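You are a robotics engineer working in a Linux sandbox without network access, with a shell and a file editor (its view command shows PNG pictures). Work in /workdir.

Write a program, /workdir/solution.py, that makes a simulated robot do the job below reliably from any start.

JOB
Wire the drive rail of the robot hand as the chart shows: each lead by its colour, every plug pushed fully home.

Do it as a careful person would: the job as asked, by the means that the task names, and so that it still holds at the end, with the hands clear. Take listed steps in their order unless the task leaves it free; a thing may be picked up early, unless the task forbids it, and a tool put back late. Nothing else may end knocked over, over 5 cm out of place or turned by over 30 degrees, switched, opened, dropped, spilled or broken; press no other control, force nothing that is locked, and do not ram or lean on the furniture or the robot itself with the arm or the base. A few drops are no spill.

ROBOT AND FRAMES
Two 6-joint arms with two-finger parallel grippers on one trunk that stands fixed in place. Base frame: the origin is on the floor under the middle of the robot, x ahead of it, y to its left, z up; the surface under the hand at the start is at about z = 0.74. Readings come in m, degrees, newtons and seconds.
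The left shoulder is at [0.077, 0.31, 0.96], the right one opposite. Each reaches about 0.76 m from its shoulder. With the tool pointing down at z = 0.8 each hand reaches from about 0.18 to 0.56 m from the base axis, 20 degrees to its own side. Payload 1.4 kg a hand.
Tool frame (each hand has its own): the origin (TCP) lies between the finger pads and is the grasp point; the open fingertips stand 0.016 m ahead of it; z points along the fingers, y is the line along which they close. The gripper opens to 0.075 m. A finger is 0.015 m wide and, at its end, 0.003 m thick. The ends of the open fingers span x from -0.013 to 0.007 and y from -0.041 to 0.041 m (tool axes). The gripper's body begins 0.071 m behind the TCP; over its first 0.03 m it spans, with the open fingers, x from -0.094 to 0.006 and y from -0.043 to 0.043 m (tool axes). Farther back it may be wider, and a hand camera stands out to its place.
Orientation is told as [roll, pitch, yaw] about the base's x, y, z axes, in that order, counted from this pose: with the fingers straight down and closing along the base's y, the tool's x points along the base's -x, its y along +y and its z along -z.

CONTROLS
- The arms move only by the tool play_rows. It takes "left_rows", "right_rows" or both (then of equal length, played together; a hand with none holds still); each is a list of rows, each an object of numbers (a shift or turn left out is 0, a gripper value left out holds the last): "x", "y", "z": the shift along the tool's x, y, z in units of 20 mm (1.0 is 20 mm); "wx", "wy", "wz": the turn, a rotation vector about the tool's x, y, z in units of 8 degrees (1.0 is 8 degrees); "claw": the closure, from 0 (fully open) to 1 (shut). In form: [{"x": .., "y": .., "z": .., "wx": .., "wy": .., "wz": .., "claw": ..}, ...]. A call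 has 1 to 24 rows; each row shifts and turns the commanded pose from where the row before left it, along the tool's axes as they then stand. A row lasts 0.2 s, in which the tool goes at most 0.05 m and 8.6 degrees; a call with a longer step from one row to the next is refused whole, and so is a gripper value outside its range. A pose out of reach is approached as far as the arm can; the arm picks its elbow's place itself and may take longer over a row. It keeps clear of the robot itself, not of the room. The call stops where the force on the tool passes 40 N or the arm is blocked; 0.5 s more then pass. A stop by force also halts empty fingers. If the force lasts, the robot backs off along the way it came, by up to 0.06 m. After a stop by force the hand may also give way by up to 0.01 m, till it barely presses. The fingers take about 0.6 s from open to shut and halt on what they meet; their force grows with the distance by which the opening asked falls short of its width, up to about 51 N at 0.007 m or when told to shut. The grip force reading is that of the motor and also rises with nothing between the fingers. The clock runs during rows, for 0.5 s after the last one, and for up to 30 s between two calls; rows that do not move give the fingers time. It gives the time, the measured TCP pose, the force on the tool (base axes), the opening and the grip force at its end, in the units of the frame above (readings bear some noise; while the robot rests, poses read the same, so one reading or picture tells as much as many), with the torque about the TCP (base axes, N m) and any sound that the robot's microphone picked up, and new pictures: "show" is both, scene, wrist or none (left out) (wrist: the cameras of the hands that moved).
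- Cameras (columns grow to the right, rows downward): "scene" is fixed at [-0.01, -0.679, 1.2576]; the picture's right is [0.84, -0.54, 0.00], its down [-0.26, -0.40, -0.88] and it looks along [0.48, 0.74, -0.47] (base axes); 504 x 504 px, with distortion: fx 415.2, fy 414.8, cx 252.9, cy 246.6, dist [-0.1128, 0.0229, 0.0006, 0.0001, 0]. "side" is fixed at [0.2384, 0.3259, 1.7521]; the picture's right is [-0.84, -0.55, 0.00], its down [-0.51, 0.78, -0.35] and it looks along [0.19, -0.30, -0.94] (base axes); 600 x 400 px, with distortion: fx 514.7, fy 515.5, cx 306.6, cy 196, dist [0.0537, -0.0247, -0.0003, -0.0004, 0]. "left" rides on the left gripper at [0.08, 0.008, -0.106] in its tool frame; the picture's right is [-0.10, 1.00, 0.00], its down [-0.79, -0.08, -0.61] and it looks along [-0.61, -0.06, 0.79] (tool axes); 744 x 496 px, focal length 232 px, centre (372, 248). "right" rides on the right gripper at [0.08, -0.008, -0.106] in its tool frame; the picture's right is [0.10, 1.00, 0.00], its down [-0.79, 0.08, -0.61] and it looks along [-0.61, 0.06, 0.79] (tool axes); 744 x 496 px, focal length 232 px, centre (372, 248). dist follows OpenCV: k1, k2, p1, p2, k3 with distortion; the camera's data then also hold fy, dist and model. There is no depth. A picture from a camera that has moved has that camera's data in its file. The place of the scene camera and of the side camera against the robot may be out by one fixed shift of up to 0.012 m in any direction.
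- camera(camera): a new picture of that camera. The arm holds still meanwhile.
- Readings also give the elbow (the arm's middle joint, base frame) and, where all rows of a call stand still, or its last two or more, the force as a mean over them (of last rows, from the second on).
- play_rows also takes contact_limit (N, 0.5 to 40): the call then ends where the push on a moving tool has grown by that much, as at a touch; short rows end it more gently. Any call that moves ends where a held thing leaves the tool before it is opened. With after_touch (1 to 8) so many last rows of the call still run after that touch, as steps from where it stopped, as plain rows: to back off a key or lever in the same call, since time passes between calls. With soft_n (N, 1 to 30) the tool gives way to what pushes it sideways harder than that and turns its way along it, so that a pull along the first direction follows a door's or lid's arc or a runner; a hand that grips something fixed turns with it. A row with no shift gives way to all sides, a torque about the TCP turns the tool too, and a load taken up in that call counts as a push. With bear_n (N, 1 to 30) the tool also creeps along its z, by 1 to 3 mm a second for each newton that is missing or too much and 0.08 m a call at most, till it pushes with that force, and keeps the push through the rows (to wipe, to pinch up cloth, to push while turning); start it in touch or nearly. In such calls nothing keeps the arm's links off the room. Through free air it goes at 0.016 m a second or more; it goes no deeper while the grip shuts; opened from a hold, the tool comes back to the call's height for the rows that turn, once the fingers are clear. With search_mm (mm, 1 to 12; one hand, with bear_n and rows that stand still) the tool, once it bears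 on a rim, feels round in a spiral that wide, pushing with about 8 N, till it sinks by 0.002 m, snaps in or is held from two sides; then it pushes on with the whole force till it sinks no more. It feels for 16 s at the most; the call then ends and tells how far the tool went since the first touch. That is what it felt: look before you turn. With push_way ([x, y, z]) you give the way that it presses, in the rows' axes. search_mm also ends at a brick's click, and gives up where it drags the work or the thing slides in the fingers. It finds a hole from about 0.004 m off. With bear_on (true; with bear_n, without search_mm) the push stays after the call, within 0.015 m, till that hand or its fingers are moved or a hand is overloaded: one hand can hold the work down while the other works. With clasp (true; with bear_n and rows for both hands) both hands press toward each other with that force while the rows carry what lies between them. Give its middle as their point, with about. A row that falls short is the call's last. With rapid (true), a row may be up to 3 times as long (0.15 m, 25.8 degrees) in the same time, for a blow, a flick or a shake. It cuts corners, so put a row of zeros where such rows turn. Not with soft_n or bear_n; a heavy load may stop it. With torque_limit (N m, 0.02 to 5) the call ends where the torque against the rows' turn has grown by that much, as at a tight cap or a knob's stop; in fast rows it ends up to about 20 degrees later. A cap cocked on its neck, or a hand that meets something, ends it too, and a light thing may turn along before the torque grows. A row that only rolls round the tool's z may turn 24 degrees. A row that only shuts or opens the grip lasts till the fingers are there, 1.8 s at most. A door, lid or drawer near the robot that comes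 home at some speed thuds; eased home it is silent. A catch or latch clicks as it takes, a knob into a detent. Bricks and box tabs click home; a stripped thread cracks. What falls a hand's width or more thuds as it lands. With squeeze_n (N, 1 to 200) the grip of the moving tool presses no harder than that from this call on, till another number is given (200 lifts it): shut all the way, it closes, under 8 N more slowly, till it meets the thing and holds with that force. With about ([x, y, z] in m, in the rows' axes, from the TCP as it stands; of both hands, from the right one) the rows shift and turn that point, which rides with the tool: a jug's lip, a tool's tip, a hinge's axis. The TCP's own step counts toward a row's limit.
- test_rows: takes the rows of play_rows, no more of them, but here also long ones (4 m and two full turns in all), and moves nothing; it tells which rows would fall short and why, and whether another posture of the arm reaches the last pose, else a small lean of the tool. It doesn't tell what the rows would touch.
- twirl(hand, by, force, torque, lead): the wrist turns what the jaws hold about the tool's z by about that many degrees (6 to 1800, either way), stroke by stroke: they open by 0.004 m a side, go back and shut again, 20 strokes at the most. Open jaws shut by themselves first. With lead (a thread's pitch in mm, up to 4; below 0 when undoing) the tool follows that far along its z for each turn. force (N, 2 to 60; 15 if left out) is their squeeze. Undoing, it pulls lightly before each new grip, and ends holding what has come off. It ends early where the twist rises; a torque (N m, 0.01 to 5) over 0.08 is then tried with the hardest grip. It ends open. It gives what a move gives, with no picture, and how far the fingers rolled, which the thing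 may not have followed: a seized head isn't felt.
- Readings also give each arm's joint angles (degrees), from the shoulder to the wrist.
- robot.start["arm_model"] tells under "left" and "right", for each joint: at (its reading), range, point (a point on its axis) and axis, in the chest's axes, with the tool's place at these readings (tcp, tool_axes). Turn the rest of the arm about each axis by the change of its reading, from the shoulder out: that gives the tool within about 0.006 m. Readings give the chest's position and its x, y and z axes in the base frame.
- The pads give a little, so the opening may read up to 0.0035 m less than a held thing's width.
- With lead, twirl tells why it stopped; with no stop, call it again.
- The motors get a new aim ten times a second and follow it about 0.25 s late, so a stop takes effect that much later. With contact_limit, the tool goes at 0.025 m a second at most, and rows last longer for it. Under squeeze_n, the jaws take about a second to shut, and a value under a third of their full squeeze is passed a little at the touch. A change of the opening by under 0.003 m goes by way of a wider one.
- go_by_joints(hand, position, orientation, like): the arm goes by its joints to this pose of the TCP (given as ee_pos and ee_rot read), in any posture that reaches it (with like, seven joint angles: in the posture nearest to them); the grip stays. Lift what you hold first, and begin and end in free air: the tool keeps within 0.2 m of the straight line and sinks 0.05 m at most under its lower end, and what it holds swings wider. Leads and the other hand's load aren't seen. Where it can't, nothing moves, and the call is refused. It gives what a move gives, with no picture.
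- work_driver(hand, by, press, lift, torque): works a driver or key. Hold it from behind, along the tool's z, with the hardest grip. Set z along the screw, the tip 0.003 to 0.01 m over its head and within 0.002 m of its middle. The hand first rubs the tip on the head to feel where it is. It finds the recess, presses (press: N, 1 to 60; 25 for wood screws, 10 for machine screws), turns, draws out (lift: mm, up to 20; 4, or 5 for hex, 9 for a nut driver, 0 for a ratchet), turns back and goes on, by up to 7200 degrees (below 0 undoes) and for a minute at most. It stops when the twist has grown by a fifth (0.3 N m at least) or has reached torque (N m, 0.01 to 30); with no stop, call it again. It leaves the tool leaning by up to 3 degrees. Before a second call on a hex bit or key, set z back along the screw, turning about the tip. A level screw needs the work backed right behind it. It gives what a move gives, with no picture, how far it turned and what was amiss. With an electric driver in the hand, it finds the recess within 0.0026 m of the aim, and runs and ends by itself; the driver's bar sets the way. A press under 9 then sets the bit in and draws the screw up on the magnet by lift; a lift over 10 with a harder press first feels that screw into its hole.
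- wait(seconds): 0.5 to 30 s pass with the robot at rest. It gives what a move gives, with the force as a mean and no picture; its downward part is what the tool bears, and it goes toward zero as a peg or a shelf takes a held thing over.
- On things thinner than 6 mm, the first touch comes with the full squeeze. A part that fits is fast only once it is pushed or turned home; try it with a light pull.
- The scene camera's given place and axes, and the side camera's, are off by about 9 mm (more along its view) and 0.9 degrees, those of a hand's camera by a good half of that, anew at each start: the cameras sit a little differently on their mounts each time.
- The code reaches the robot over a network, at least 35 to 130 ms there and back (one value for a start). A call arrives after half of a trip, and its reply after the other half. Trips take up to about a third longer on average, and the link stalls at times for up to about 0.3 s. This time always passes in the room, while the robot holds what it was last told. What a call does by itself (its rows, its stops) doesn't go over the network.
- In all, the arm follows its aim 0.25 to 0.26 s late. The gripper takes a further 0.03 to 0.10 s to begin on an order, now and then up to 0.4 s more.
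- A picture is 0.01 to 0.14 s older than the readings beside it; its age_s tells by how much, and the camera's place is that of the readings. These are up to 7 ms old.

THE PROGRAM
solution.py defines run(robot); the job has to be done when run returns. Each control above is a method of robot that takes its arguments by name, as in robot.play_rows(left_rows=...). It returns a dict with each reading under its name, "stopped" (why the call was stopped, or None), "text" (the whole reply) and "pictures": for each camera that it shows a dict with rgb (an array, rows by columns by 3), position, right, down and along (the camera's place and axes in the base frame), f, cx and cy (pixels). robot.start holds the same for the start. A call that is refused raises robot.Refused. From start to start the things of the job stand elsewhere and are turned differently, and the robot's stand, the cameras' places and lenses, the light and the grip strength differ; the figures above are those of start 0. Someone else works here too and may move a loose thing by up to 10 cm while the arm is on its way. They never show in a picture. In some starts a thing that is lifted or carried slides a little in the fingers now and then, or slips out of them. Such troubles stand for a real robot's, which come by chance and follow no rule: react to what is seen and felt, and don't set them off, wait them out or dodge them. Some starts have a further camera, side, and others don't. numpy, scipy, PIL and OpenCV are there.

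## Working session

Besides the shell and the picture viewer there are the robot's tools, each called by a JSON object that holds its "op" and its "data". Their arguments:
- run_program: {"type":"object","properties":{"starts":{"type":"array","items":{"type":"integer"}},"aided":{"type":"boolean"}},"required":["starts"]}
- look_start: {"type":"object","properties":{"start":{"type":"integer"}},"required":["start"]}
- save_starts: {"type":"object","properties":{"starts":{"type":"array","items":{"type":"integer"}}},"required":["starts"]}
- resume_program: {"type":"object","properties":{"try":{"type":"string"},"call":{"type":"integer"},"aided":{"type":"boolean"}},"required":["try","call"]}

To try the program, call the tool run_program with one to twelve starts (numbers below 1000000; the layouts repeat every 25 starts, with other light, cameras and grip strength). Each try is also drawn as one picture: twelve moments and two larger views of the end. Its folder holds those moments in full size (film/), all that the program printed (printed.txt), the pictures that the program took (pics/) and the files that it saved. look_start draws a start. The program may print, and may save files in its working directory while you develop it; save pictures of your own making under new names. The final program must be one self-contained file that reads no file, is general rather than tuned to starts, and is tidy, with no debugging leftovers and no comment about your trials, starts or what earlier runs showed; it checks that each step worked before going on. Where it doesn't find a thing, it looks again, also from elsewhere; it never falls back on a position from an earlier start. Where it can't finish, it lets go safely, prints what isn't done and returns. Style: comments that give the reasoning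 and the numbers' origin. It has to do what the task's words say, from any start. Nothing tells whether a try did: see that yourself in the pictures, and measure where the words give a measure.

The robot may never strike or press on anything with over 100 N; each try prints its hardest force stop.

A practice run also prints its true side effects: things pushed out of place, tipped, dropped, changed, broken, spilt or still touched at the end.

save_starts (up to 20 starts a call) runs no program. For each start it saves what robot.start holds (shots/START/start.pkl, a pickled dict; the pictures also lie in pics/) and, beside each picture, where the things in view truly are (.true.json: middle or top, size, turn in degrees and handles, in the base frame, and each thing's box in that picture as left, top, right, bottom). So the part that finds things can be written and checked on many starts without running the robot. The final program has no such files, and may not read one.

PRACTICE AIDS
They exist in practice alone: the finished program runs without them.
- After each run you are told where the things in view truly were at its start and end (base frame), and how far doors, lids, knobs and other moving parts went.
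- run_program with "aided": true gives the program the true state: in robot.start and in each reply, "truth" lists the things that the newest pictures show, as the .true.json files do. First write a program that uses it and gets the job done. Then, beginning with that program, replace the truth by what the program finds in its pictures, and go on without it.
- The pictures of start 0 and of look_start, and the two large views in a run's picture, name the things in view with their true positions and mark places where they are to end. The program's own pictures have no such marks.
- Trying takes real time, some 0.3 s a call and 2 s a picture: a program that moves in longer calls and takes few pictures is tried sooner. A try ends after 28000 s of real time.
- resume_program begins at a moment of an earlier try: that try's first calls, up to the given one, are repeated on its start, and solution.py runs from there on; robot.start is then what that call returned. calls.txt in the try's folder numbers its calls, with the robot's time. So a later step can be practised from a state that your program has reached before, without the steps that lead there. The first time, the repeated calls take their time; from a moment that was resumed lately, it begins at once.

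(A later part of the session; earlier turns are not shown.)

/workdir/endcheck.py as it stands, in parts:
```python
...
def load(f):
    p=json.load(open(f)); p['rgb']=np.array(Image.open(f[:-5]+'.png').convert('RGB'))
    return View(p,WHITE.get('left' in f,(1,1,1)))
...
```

View /workdir/v/a.png

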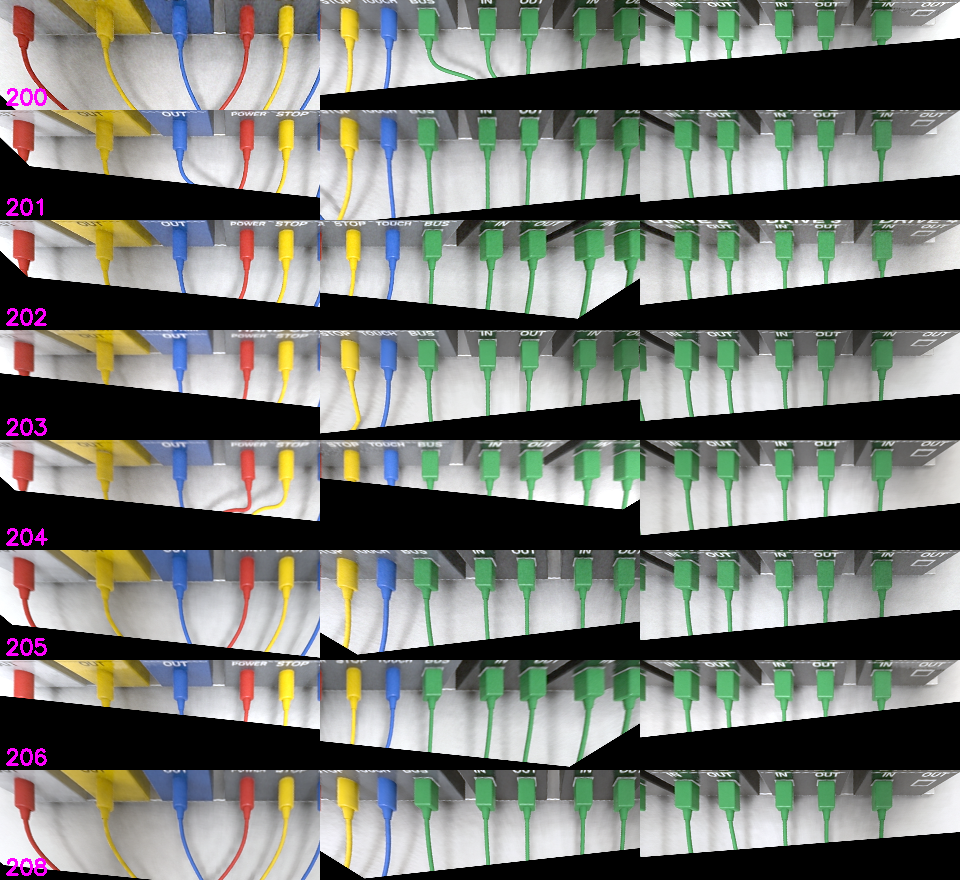

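{"op": "run_program", "data": {"starts": [211,214,215,217,218,220,221,222,224]}}

```text
start 211: the program ran to its end; ended at 875 s after 547 calls; force stops 0; side effects: none; picture: runs/027_start211/film.png
truly, at the start (base frame, m): red lead middle [0.33, 0.405, 0.743]; red plug middle [0.438, 0.421, 0.747], turned -94.0 degrees; red plug middle [0.434, 0.374, 0.747], turned -94.0 degrees; yellow lead middle [0.375, 0.263, 0.743]; yellow plug middle [0.468, 0.309, 0.747], turned -77.0 degrees; yellow plug middle [0.479, 0.262, 0.747], turned -77.0 degrees; blue lead middle [0.388, 0.195, 0.744]; blue plug middle [0.484, 0.22, 0.747], turned -90.0 degrees; blue plug middle [0.483, 0.171, 0.747], turned -90.0 degrees; green lead middle [0.377, 0.14, 0.745]; green plug middle [0.457, 0.124, 0.748], turned -121.0 degrees; green plug middle [0.451, 0.084, 0.747], turned -115.0 degrees; green lead middle [0.327, -0.02, 0.743]; green plug middle [0.414, -0.006, 0.747], turned -97.0 degrees; green plug middle [0.409, -0.054, 0.747], turned -97.0 degrees; green lead middle [0.387, -0.08, 0.743]
truly, at the end (base frame, m): red lead middle [0.442, 0.327, 0.762]; red plug middle [0.532, 0.435, 0.78], turned -89.0 degrees; red plug middle [0.532, 0.219, 0.78], turned -90.0 degrees; yellow lead middle [0.445, 0.268, 0.762]; yellow plug middle [0.534, 0.357, 0.78], turned -89.0 degrees; yellow plug middle [0.534, 0.181, 0.78], turned -90.0 degrees; blue lead middle [0.454, 0.194, 0.761]; blue plug middle [0.534, 0.284, 0.78], turned -90.0 degrees; blue plug middle [0.534, 0.143, 0.78], turned -90.0 degrees; green lead middle [0.456, 0.096, 0.763]; green plug middle [0.533, 0.105, 0.78], turned -91.0 degrees; green plug middle [0.533, 0.048, 0.78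], turned -90.0 degrees; green lead middle [0.449, -0.02, 0.771]; green plug middle [0.533, 0.008, 0.78], turned -90.0 degrees; green plug middle [0.533, -0.046, 0.78], turned -89.0 degrees; green lead middle [0.452, -0.13, 0.77]

start 214: the program ran to its end; ended at 862 s after 535 calls; force stops 0; side effects: none; picture: runs/027_start214/film.png
truly, at the start (base frame, m): red lead middle [0.393, 0.306, 0.743]; red plug middle [0.499, 0.281, 0.747], turned -116.0 degrees; red plug middle [0.478, 0.238, 0.747], turned -116.0 degrees; yellow lead middle [0.36, 0.137, 0.743]; yellow plug middle [0.462, 0.154, 0.747], turned -94.0 degrees; yellow plug middle [0.459, 0.106, 0.747], turned -94.0 degrees; blue lead middle [0.391, -0.005, 0.743]; blue plug middle [0.464, 0.057, 0.747], turned -68.0 degrees; blue plug middle [0.491, 0.014, 0.747], turned -66.0 degrees; green lead middle [0.352, -0.031, 0.745]; green plug middle [0.441, -0.044, 0.747], turned -112.0 degrees; green plug middle [0.419, -0.086, 0.747], turned -112.0 degrees; green lead middle [0.369, -0.169, 0.743]; green plug middle [0.452, -0.136, 0.747], turned -84.0 degrees; green plug middle [0.456, -0.184, 0.747], turned -84.0 degrees; green lead middle [0.307, -0.243, 0.743]
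truly, at the end (base frame, m): red lead middle [0.442, 0.178, 0.763]; red plug middle [0.532, 0.285, 0.78], turned -90.0 degrees; red plug middle [0.532, 0.069, 0.78], turned -91.0 degrees; yellow lead middle [0.445, 0.121, 0.76]; yellow plug middle [0.534, 0.207, 0.78], turned -90.0 degrees; yellow plug middle [0.534, 0.031, 0.78], turned -90.0 degrees; blue lead middle [0.445, 0.065, 0.766]; blue plug middle [0.534, 0.134, 0.78], turned -90.0 degrees; blue plug middle [0.534, -0.006, 0.78], turned -91.0 degrees; green lead middle [0.449, -0.074, 0.772]; green plug middle [0.533, -0.045, 0.78], turned -90.0 degrees; green plug middle [0.533, -0.102, 0.781], turned -90.0 degrees; green lead middle [0.449, -0.169, 0.771]; green plug middle [0.533, -0.142, 0.78], turned -90.0 degrees; green plug middle [0.533, -0.196, 0.781], turned -90.0 degrees; green lead middle [0.449, -0.263, 0.772]

start 215: the program ran to its end; ended at 1165 s after 896 calls; force stops 0; side effects: none; picture: runs/027_start215/film.png
truly, at the start (base frame, m): red lead middle [0.305, 0.43, 0.743]; red plug middle [0.41, 0.4, 0.747], turned -119.0 degrees; red plug middle [0.387, 0.358, 0.747], turned -119.0 degrees; yellow lead middle [0.31, 0.232, 0.743]; yellow plug middle [0.388, 0.3, 0.747], turned -62.0 degrees; yellow plug middle [0.41, 0.257, 0.747], turned -62.0 degrees; blue lead middle [0.355, 0.116, 0.743]; blue plug middle [0.432, 0.124, 0.747], turned -71.0 degrees; blue plug middle [0.447, 0.079, 0.747], turned -71.0 degrees; green lead middle [0.293, 0.027, 0.743]; green plug middle [0.356, 0.09, 0.747], turned -61.0 degrees; green plug middle [0.379, 0.048, 0.747], turned -61.0 degrees; green lead middle [0.341, -0.1, 0.743]; green plug middle [0.421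, -0.061, 0.747], turned -80.0 degrees; green plug middle [0.43, -0.108, 0.747], turned -80.0 degrees; green lead middle [0.23, -0.203, 0.743]
truly, at the end (base frame, m): red lead middle [0.392, 0.278, 0.765]; red plug middle [0.482, 0.385, 0.78], turned -90.0 degrees; red plug middle [0.482, 0.169, 0.78], turned -91.0 degrees; yellow lead middle [0.395, 0.218, 0.761]; yellow plug middle [0.484, 0.307, 0.78], turned -91.0 degrees; yellow plug middle [0.484, 0.131, 0.78], turned -91.0 degrees; blue lead middle [0.409, 0.177, 0.766]; blue plug middle [0.484, 0.234, 0.78], turned -89.0 degrees; blue plug middle [0.484, 0.093, 0.78], turned -90.0 degrees; green lead middle [0.399, 0.026, 0.77]; green plug middle [0.483, 0.055, 0.78], turned -90.0 degrees; green plug middle [0.483, -0.002, 0.78], turned -90.0 degrees; green lead middle [0.399, -0.07, 0.77]; green plug middle [0.483, -0.042, 0.78], turned -90.0 degrees; green plug middle [0.483, -0.096, 0.78], turned -89.0 degrees; green lead middle [0.404, -0.156, 0.764]

start 217: the program ran to its end; ended at 835 s after 541 calls; force stops 0; side effects: none; picture: runs/027_start217/film.png
truly, at the start (base frame, m): red lead middle [0.376, 0.325, 0.743]; red plug middle [0.484, 0.334, 0.747], turned -98.0 degrees; red plug middle [0.478, 0.287, 0.747], turned -98.0 degrees; yellow lead middle [0.354, 0.211, 0.743]; yellow plug middle [0.457, 0.221, 0.747], turned -98.0 degrees; yellow plug middle [0.451, 0.173, 0.747], turned -98.0 degrees; blue lead middle [0.375, 0.016, 0.743]; blue plug middle [0.469, 0.045, 0.747], turned -87.0 degrees; blue plug middle [0.472, -0.003, 0.747], turned -87.0 degrees; green lead middle [0.406, -0.082, 0.743]; green plug middle [0.486, -0.043, 0.747], turned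 -80.0 degrees; green plug middle [0.494, -0.09, 0.747], turned -80.0 degrees; green lead middle [0.32, -0.199, 0.743]; green plug middle [0.396, -0.154, 0.747], turned -75.0 degrees; green plug middle [0.408, -0.2, 0.747], turned -75.0 degrees; green lead middle [0.402, -0.242, 0.743]
truly, at the end (base frame, m): red lead middle [0.443, 0.177, 0.762]; red plug middle [0.532, 0.285, 0.78], turned -90.0 degrees; red plug middle [0.532, 0.069, 0.78], turned -91.0 degrees; yellow lead middle [0.445, 0.119, 0.762]; yellow plug middle [0.534, 0.207, 0.78], turned -90.0 degrees; yellow plug middle [0.534, 0.031, 0.78], turned -91.0 degrees; blue lead middle [0.446, 0.063, 0.762]; blue plug middle [0.534, 0.134, 0.78], turned -90.0 degrees; blue plug middle [0.534, -0.007, 0.78], turned -90.0 degrees; green lead middle [0.449, -0.074, 0.77]; green plug middle [0.533, -0.045, 0.78], turned -90.0 degrees; green plug middle [0.533, -0.102, 0.78], turned -90.0 degrees; green lead middle [0.449, -0.17, 0.77]; green plug middle [0.533, -0.142, 0.78], turned -90.0 degrees; green plug middle [0.533, -0.196, 0.78], turned -90.0 degrees; green lead middle [0.45, -0.272, 0.77]

start 218: the program ran to its end; ended at 854 s after 527 calls; force stops 0; side effects: none; picture: runs/027_start218/film.png
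truly, at the start (base frame, m): red lead middle [0.311, 0.253, 0.743]; red plug middle [0.42, 0.246, 0.747], turned -106.0 degrees; red plug middle [0.406, 0.2, 0.747], turned -106.0 degrees; yellow lead middle [0.322, 0.07, 0.743]; yellow plug middle [0.419, 0.109, 0.747], turned -81.0 degrees; yellow plug middle [0.426, 0.061, 0.747], turned -81.0 degrees; blue lead middle [0.368, -0.026, 0.743]; blue plug middle [0.461, 0.009, 0.747], turned -84.0 degrees; blue plug middle [0.466, -0.039, 0.747], turned -84.0 degrees; green lead middle [0.366, -0.096, 0.743]; green plug middle [0.454, -0.107, 0.747], turned -113.0 degrees; green plug middle [0.435, -0.151, 0.747], turned -113.0 degrees; green lead middle [0.322, -0.222, 0.743]; green plug middle [0.405, -0.194, 0.747], turned -87.0 degrees; green plug middle [0.408, -0.242, 0.747], turned -87.0 degrees; green lead middle [0.405, -0.314, 0.743]
truly, at the end (base frame, m): red lead middle [0.442, 0.128, 0.763]; red plug middle [0.532, 0.235, 0.78], turned -90.0 degrees; red plug middle [0.532, 0.019, 0.78], turned -91.0 degrees; yellow lead middle [0.445, 0.068, 0.762]; yellow plug middle [0.534, 0.157, 0.78], turned -90.0 degrees; yellow plug middle [0.534, -0.019, 0.78], turned -90.0 degrees; blue lead middle [0.446, 0.013, 0.762]; blue plug middle [0.534, 0.084, 0.78], turned -90.0 degrees; blue plug middle [0.534, -0.057, 0.78], turned -90.0 degrees; green lead middle [0.449, -0.124, 0.77]; green plug middle [0.533, -0.095, 0.78], turned -90.0 degrees; green plug middle [0.533, -0.152, 0.78], turned -89.0 degrees; green lead middle [0.449, -0.219, 0.77]; green plug middle [0.533, -0.192, 0.78], turned -90.0 degrees; green plug middle [0.533, -0.246, 0.78], turned -90.0 degrees; green lead middle [0.449,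 -0.313, 0.77]

start 220: the program ran to its end; ended at 926 s after 609 calls; force stops 0; side effects: none; picture: runs/027_start220/film.png
truly, at the start (base frame, m): red lead middle [0.338, 0.434, 0.743]; red plug middle [0.446, 0.419, 0.747], turned -111.0 degrees; red plug middle [0.429, 0.374, 0.747], turned -111.0 degrees; yellow lead middle [0.399, 0.255, 0.743]; yellow plug middle [0.499, 0.282, 0.747], turned -88.0 degrees; yellow plug middle [0.5, 0.234, 0.747], turned -88.0 degrees; blue lead middle [0.34, 0.187, 0.746]; blue plug middle [0.433, 0.181, 0.748], turned 92.0 degrees; blue plug middle [0.417, 0.134, 0.747], turned 50.0 degrees; green lead middle [0.368, 0.079, 0.743]; green plug middle [0.453, 0.054, 0.747], turned -122.0 degrees; green plug middle [0.427, 0.013, 0.747], turned -123.0 degrees; green lead middle [0.39, -0.037, 0.743]; green plug middle [0.475, -0.061, 0.747], turned -122.0 degrees; green plug middle [0.45, -0.102, 0.747], turned -121.0 degrees; green lead middle [0.407, -0.208, 0.743]
truly, at the end (base frame, m): red lead middle [0.442, 0.277, 0.762]; red plug middle [0.532, 0.385, 0.78], turned -89.0 degrees; red plug middle [0.532, 0.169, 0.78], turned -91.0 degrees; yellow lead middle [0.445, 0.219, 0.762]; yellow plug middle [0.534, 0.307, 0.78], turned -90.0 degrees; yellow plug middle [0.534, 0.131, 0.78], turned -90.0 degrees; blue lead middle [0.471, 0.166, 0.762]; blue plug middle [0.534, 0.234, 0.78], turned 89.0 degrees; blue plug middle [0.534, 0.093, 0.78], turned 89.0 degrees; green lead middle [0.449, 0.027, 0.77]; green plug middle [0.533, 0.055, 0.78], turned -90.0 degrees; green plug middle [0.533, -0.002, 0.78], turned -90.0 degrees; green lead middle [0.449, -0.069, 0.771]; green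 plug middle [0.533, -0.042, 0.78], turned -90.0 degrees; green plug middle [0.533, -0.096, 0.78], turned -90.0 degrees; green lead middle [0.449, -0.163, 0.77]

start 221: the program ran to its end; ended at 1106 s after 751 calls; force stops 1, the hardest at 40 N; side effects: none; picture: runs/027_start221/film.png
truly, at the start (base frame, m): red lead middle [0.343, 0.294, 0.743]; red plug middle [0.447, 0.264, 0.747], turned -119.0 degrees; red plug middle [0.424, 0.222, 0.747], turned -119.0 degrees; yellow lead middle [0.323, 0.118, 0.743]; yellow plug middle [0.412, 0.172, 0.747], turned -72.0 degrees; yellow plug middle [0.426, 0.126, 0.747], turned -72.0 degrees; blue lead middle [0.288, 0.065, 0.745]; blue plug middle [0.385, 0.062, 0.747], turned -102.0 degrees; blue plug middle [0.379, 0.027, 0.747], turned -101.0 degrees; green lead middle [0.361, -0.045, 0.743]; green plug middle [0.449, -0.04, 0.747], turned -103.0 degrees; green plug middle [0.439, -0.087, 0.747], turned -103.0 degrees; green lead middle [0.282, -0.145, 0.743]; green plug middle [0.368, -0.123, 0.747], turned -92.0 degrees; green plug middle [0.366, -0.171, 0.747], turned -92.0 degrees; green lead middle [0.27, -0.283, 0.743]
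truly, at the end (base frame, m): red lead middle [0.393, 0.178, 0.762]; red plug middle [0.482, 0.285, 0.78], turned -90.0 degrees; red plug middle [0.482, 0.069, 0.78], turned -91.0 degrees; yellow lead middle [0.395, 0.118, 0.762]; yellow plug middle [0.484, 0.207, 0.78], turned -90.0 degrees; yellow plug middle [0.484, 0.031, 0.78], turned -91.0 degrees; blue lead middle [0.43, 0.047, 0.787]; blue plug middle [0.483, 0.134, 0.78], turned -91.0 degrees; blue plug middle [0.484, -0.007, 0.78], turned -90.0 degrees; green lead middle [0.399, -0.074, 0.771]; green plug middle [0.483, -0.045, 0.78], turned -90.0 degrees; green plug middle [0.483, -0.102, 0.78], turned -90.0 degrees; green lead middle [0.399, -0.169, 0.771]; green plug middle [0.483, -0.142, 0.78], turned -90.0 degrees; green plug middle [0.483, -0.196, 0.78], turned -90.0 degrees; green lead middle [0.399, -0.263, 0.772]

start 222: the program ran to its end; ended at 968 s after 694 calls; force stops 1, the hardest at 40 N; side effects: none; picture: runs/027_start222/film.png
truly, at the start (base frame, m): red lead middle [0.332, 0.436, 0.743]; red plug middle [0.439, 0.416, 0.747], turned -113.0 degrees; red plug middle [0.42, 0.371, 0.747], turned -114.0 degrees; yellow lead middle [0.344, 0.243, 0.743]; yellow plug middle [0.442, 0.273, 0.747], turned -85.0 degrees; yellow plug middle [0.447, 0.225, 0.747], turned -85.0 degrees; blue lead middle [0.332, 0.168, 0.743]; blue plug middle [0.43, 0.154, 0.747], turned -113.0 degrees; blue plug middle [0.411, 0.11, 0.747], turned -113.0 degrees; green lead middle [0.271, 0.034, 0.743]; green plug middle [0.341, 0.086, 0.747], turned -68.0 degrees; green plug middle [0.359, 0.042, 0.747], turned -71.0 degrees; green lead middle [0.349, -0.012, 0.743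]; green plug middle [0.437, -0.02, 0.747], turned -111.0 degrees; green plug middle [0.42, -0.065, 0.747], turned -111.0 degrees; green lead middle [0.241, -0.215, 0.743]
truly, at the end (base frame, m): red lead middle [0.392, 0.277, 0.763]; red plug middle [0.482, 0.385, 0.781], turned -89.0 degrees; red plug middle [0.482, 0.169, 0.78], turned -91.0 degrees; yellow lead middle [0.395, 0.22, 0.762]; yellow plug middle [0.484, 0.307, 0.78], turned -90.0 degrees; yellow plug middle [0.484, 0.131, 0.78], turned -91.0 degrees; blue lead middle [0.396, 0.162, 0.76]; blue plug middle [0.484, 0.234, 0.78], turned -90.0 degrees; blue plug middle [0.484, 0.093, 0.78], turned -90.0 degrees; green lead middle [0.399, 0.026, 0.771]; green plug middle [0.483, 0.055, 0.781], turned -89.0 degrees; green plug middle [0.483, -0.002, 0.78], turned -90.0 degrees; green lead middle [0.399, -0.069, 0.772]; green plug middle [0.483, -0.042, 0.781], turned -90.0 degrees; green plug middle [0.483, -0.096, 0.78], turned -90.0 degrees; green lead middle [0.399, -0.163, 0.771]

start 224: the program ran to its end; ended at 1057 s after 826 calls; force stops 0; side effects: none; picture: runs/027_start224/film.png
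truly, at the start (base frame, m): red lead middle [0.252, 0.288, 0.744]; red plug middle [0.358, 0.307, 0.747], turned -92.0 degrees; red plug middle [0.357, 0.259, 0.747], turned -94.0 degrees; yellow lead middle [0.347, 0.255, 0.743]; yellow plug middle [0.451, 0.25, 0.747], turned -106.0 degrees; yellow plug middle [0.437, 0.204, 0.747], turned -106.0 degrees; blue lead middle [0.323, 0.13, 0.743]; blue plug middle [0.422, 0.124, 0.747], turned -107.0 degrees; blue plug middle [0.407, 0.078, 0.747], turned -107.0 degrees; green lead middle [0.35, -0.082, 0.743]; green plug middle [0.41, -0.017, 0.747], turned -57.0 degrees; green plug middle [0.434, -0.057, 0.747], turned -59.0 degrees; green lead middle [0.377, -0.139, 0.759]; green plug middle [0.459, -0.12, 0.748], turned -125.0 degrees; green plug middle [0.46, -0.155, 0.75], turned -10.0 degrees; green lead middle [0.352, -0.197, 0.743]
truly, at the end (base frame, m): red lead middle [0.392, 0.227, 0.762]; red plug middle [0.482, 0.335, 0.78], turned -90.0 degrees; red plug middle [0.482, 0.119, 0.78], turned -90.0 degrees; yellow lead middle [0.394, 0.169, 0.761]; yellow plug middle [0.484, 0.257, 0.78], turned -89.0 degrees; yellow plug middle [0.484, 0.082, 0.78], turned -91.0 degrees; blue lead middle [0.396, 0.113, 0.761]; blue plug middle [0.484, 0.184, 0.78], turned -90.0 degrees; blue plug middle [0.484, 0.043, 0.78], turned -90.0 degrees; green lead middle [0.399, -0.024, 0.771]; green plug middle [0.483, 0.005, 0.78], turned -90.0 degrees; green plug middle [0.483, -0.052, 0.78], turned -90.0 degrees; green lead middle [0.399, -0.119, 0.77]; green plug middle [0.483, -0.092, 0.78], turned -90.0 degrees; green plug middle [0.483, -0.146, 0.78], turned -90.0 degrees; green lead middle [0.399, -0.213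, 0.772]
```

```bash
cd /workdir; wc -c runs/027_start*/printed.txt | head -9 | awk '{printf "%s ",$1}'; echo; for d in runs/02[67]_start*; do echo "$d $(grep go_by_joints $d/calls.txt | tail -n +3 | awk '{printf "%s(%ss) ",$1,$2}')"; done; ls runs/027_start211/pics/*.png | tail -40 | xargs -n1 basename | tr '\n' ' '; cat runs/027_start211/pics/$(ls runs/027_start211/pics | grep json | tail -1) | head -c 600; timeout 500 python endcheck.py 27 211 214 215 217 218 220 221 222 224
```

```text
0 0 0 0 0 0 0 0 0 
runs/026_start200 
runs/026_start201 306(512.9s) 
runs/026_start202 
runs/026_start203 366(573.1s) 
runs/026_start204 408(615.1s) 
runs/026_start205 
runs/026_start206 
runs/026_start208 
runs/027_start211 
runs/027_start214 
runs/027_start215 
runs/027_start217 
runs/027_start218 
runs/027_start220 
runs/027_start221 635(939.3s) 
runs/027_start222 188(278.9s) 
runs/027_start224 
366_left.png 380_left.png 383_left.png 387_left.png 393_left.png 397_left.png 410_left.png 414_left.png 419_right.png 423_left.png 426_left.png 429_left.png 435_right.png 439_left.png 443_left.png 458_left.png 463_left.png 476_left.png 479_left.png 483_left.png 489_left.png 493_left.png 507_left.png 510_left.png 516_right.png 520_left.png 524_left.png 529_left.png 533_left.png 547_left.png 550_left.png 554_left.png 556_left.png 561_left.png 563_left.png 567_left.png 581_left.png 584_left.png 587_left.png 592_right.png {"position": [0.459, -0.1699, 0.959], "right": [-0.0509, 0.9983, -0.0315], "down": [0.4613, 0.0515, 0.8858], "along": [0.8858, 0.0306, -0.463], "f": 231.6, "cx": 372.0, "cy": 248.0, "age_s": 0.046}027_start211 0.1 -0.6 -0.4 -0.4 -0.3 -0.7 0.1 -1.0 -0.8 0.1 -0.3 -0.2 -0.1 -0.2
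027_start214 -0.2 -0.1 -0.2 -0.4 -0.3 -0.6 -0.2 -0.6 -0.3 -0.2 -0.4 -0.2 0.2 -0.1
027_start215 0.0 -0.4 -0.2 -0.4 -0.3 -0.5 -0.0 -0.1 -0.2 -0.1 -0.1 0.1 -0.1 -0.1
027_start217 -0.1 -0.5 -0.3 -0.5 -0.3 -0.4 -0.2 -0.3 -0.4 -0.1 -0.2 -0.0 -0.0 -0.1
027_start218 0.0 -0.6 -0.3 -0.7 -0.3 -0.4 -0.5 -0.4 -0.4 -0.2 -0.2 -0.4 -0.3 -0.3
027_start220 -0.1 -0.7 -0.4 -0.4 -0.3 -0.5 -0.0 -0.0 -0.1 -0.1 -0.1 -0.6 0.0 -0.4
027_start221 -0.0 -0.2 0.1 -0.3 0.2 -0.3 0.1 -0.0 0.1 -0.2 -0.1 0.0 -0.0 -0.1
027_start222 -0.1 -0.6 -0.3 -0.4 -0.3 -0.4 -0.1 -0.1 -0.1 -0.1 -0.3 -0.1 0.0 -0.1
027_start224 0.0 -0.4 -0.4 -0.4 -0.1 -0.6 0.0 -0.5 -0.4 -0.2 -0.2 -0.4 -0.1 -0.0
```

View /workdir/runs/027_start211/film.png

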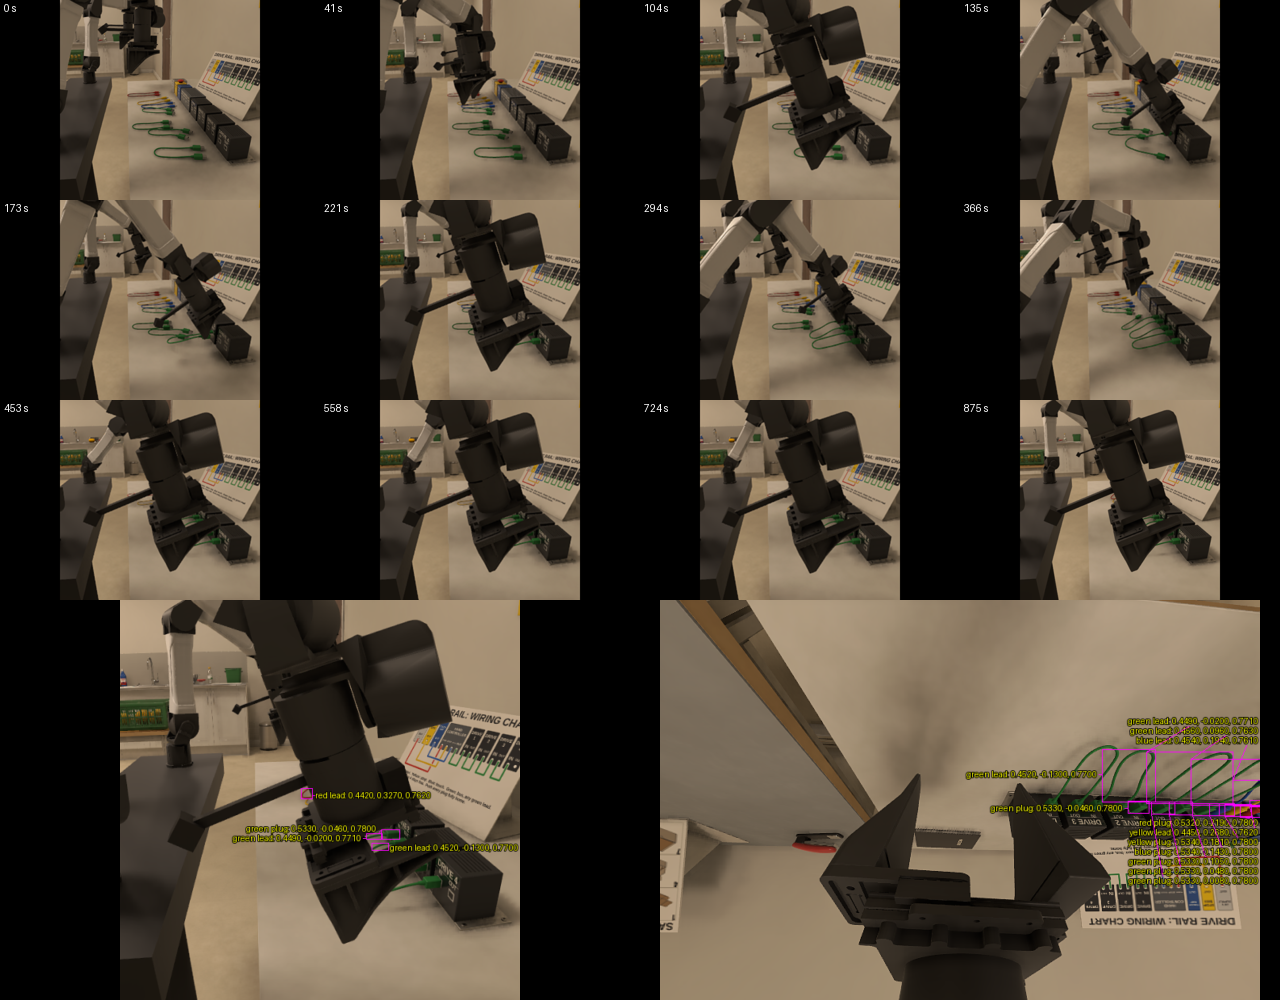

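```bash
cd /workdir; cp v/a.png v/end27.png; cat > m68.py <<'E'
import glob,json,cv2,numpy as np
fs=[f for f in sorted(glob.glob('runs/027_start211/pics/*_right.json')) if json.load(open(f))['position'][2]>1.0 and json.load(open(f))['position'][1]<-0.08]
print([f.split('/')[-1][:3] for f in fs])
ims=[]
for f in fs[-2:]:
    im=cv2.imread(f[:-5]+'.png')[::-1,::-1][300:496,240:520]
    ims.append(cv2.resize(np.clip(im/np.percentile(im,90,axis=(0,1))*225,0,255).astype(np.uint8),None,fx=2.7,fy=2.7,interpolation=cv2.INTER_CUBIC))
cv2.imwrite('v/b.png',np.hstack(ims))
E
python m68.py
```

```text
['011', '014', '031', '065', '102', '105', '148', '179', '182', '261', '347', '419', '435', '516']
```

View /workdir/v/b.png

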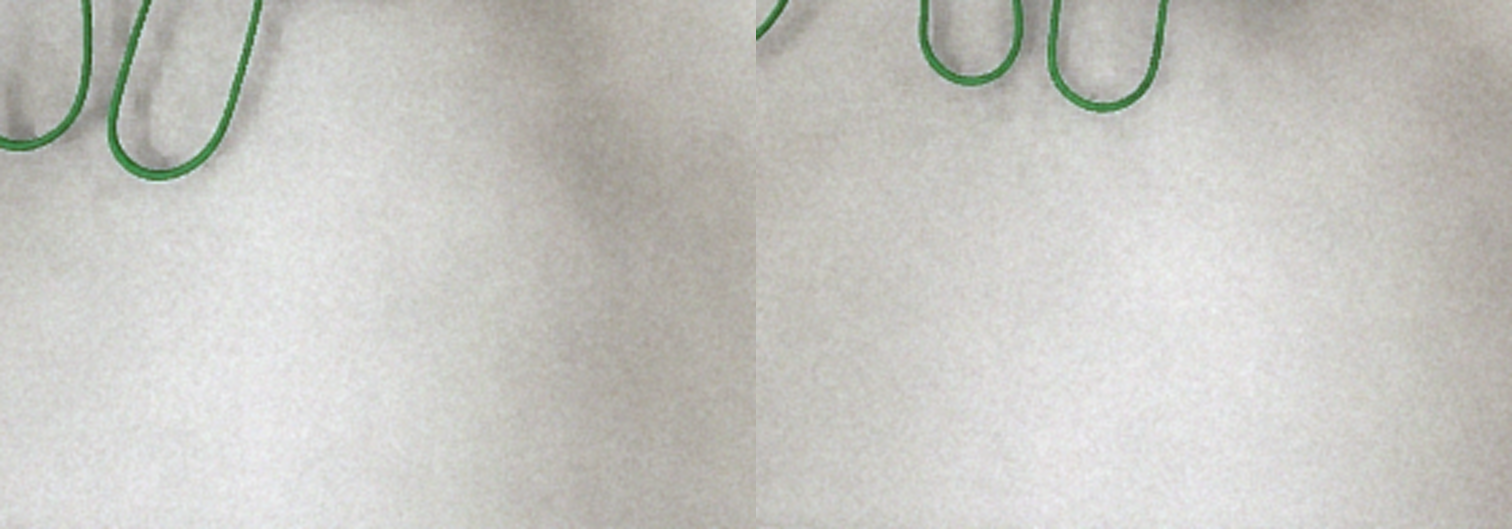

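View /workdir/v/end27.png

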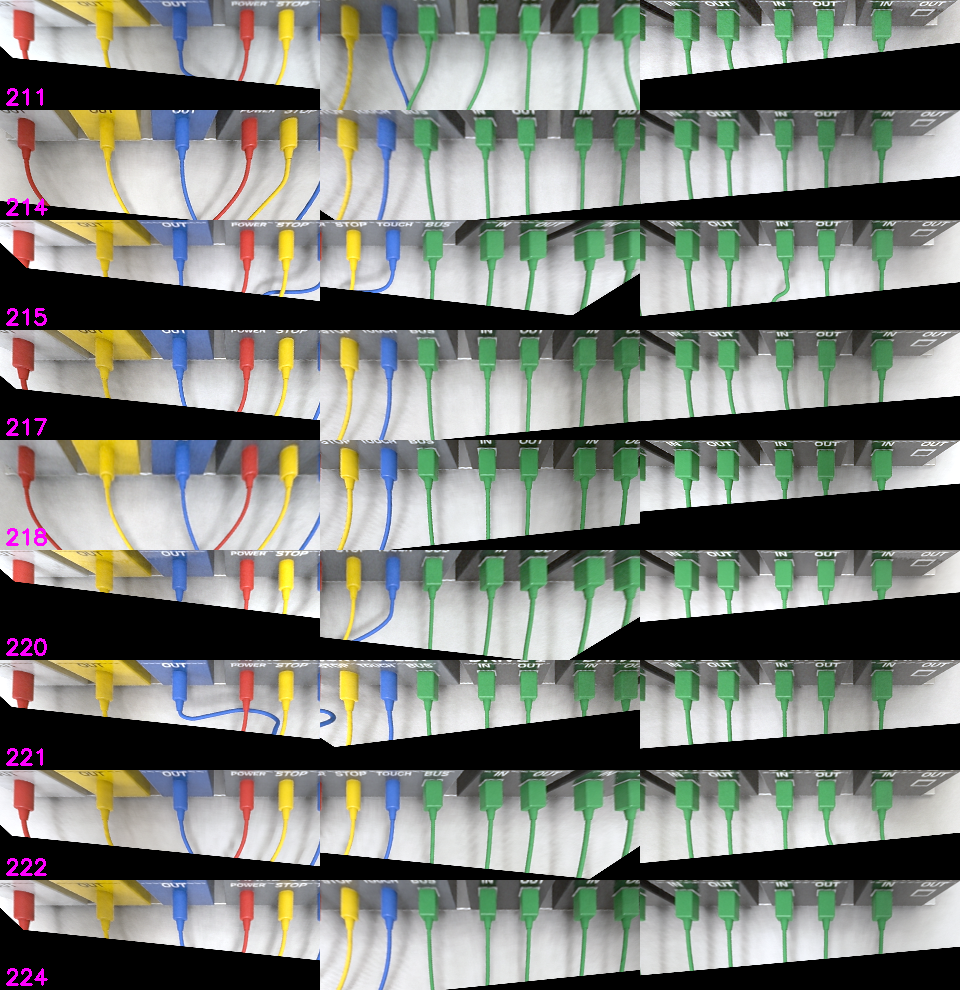

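```bash
cd /workdir; cat > m69.py <<'E'
import sys,glob,json,cv2,numpy as np
# the wrist pictures around each stopped move (a go_by_joints after the first two)
rows=[]
for d in sys.argv[1:]:
    calls=[l.split() for l in open(d+'/calls.txt') if l[0].isdigit() or l.strip()[:1].isdigit()]
    fs=[f for f in sorted(glob.glob(d+'/pics/*.png'),key=lambda f:int(f.split('/')[-1].split('_')[0])) if 'left' in f or 'right' in f]
    cams=[i for i,c in enumerate(calls) if c[3]=='camera']; fs=fs[-len(cams):]
    for i in [i for i,c in enumerate(calls) if c[3]=='go_by_joints'][2:]:
        k=sum(j<i for j in cams); ims=[]
        print(d[5:],' '.join(f'{c[1]}{c[3][0]}' for c in calls[cams[k-2]:i+1]))
        for n in (k-3,k-2,k-1,k):
            p=json.load(open(fs[n][:-4]+'.json')); im=cv2.imread(fs[n])[::-1,::-1]
            im=im[130:330,240:520] if p['position'][2]<.94 else im[160:460,170:590]
            im=cv2.resize(np.clip((im/np.percentile(im,97))**.8*235,0,255).astype(np.uint8),(350,250),interpolation=cv2.INTER_CUBIC)
            cv2.putText(im,f"{d[-3:]} {calls[cams[n]][1]}s z{p['position'][2]:.2f}",(4,16),0,.55,(255,0,255),2); ims.append(im)
        rows.append(np.hstack(ims))
cv2.imwrite('v/a.png',np.vstack(rows))
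E
python m69.py runs/026_start20[134] runs/027_start22[12] | head -c 2000
```

```text
026_start201 490.9c 492.9p 494.7p 496.0p 496.1c 497.0p 498.0p 498.9p 502.1p 503.7p 505.1p 506.6p 508.3p 509.3p 510.3p 512.0p 512.1t 512.9g
026_start203 550.1c 551.8p 553.6p 554.8p 554.8c 556.0p 556.7p 557.5p 560.7p 562.2p 563.6p 565.0p 566.1p 567.3p 568.7p 569.7p 570.6p 572.2p 572.3t 573.1g
026_start204 590.9c 592.7p 594.7p 596.0p 596.1c 597.3p 598.1p 599.0p 602.2p 603.6p 605.1p 606.5p 607.8p 609.0p 610.4p 611.5p 612.5p 614.1p 614.3t 615.1g
027_start221 901.9c 902.8p 903.8p 904.6p 907.4p 908.8p 910.1p 911.3p 912.5p 913.7p 914.9p 915.9p 917.3p 917.4c 918.3p 919.3p 920.1p 922.9p 924.3p 925.7p 927.0p 928.1p 929.3p 930.5p 935.5p 936.8p 938.4p 938.5t 939.3g
027_start222 269.6c 271.3p 272.5p 273.8p 274.6p 274.7c 275.8p 277.4p 278.2t 278.9g
```

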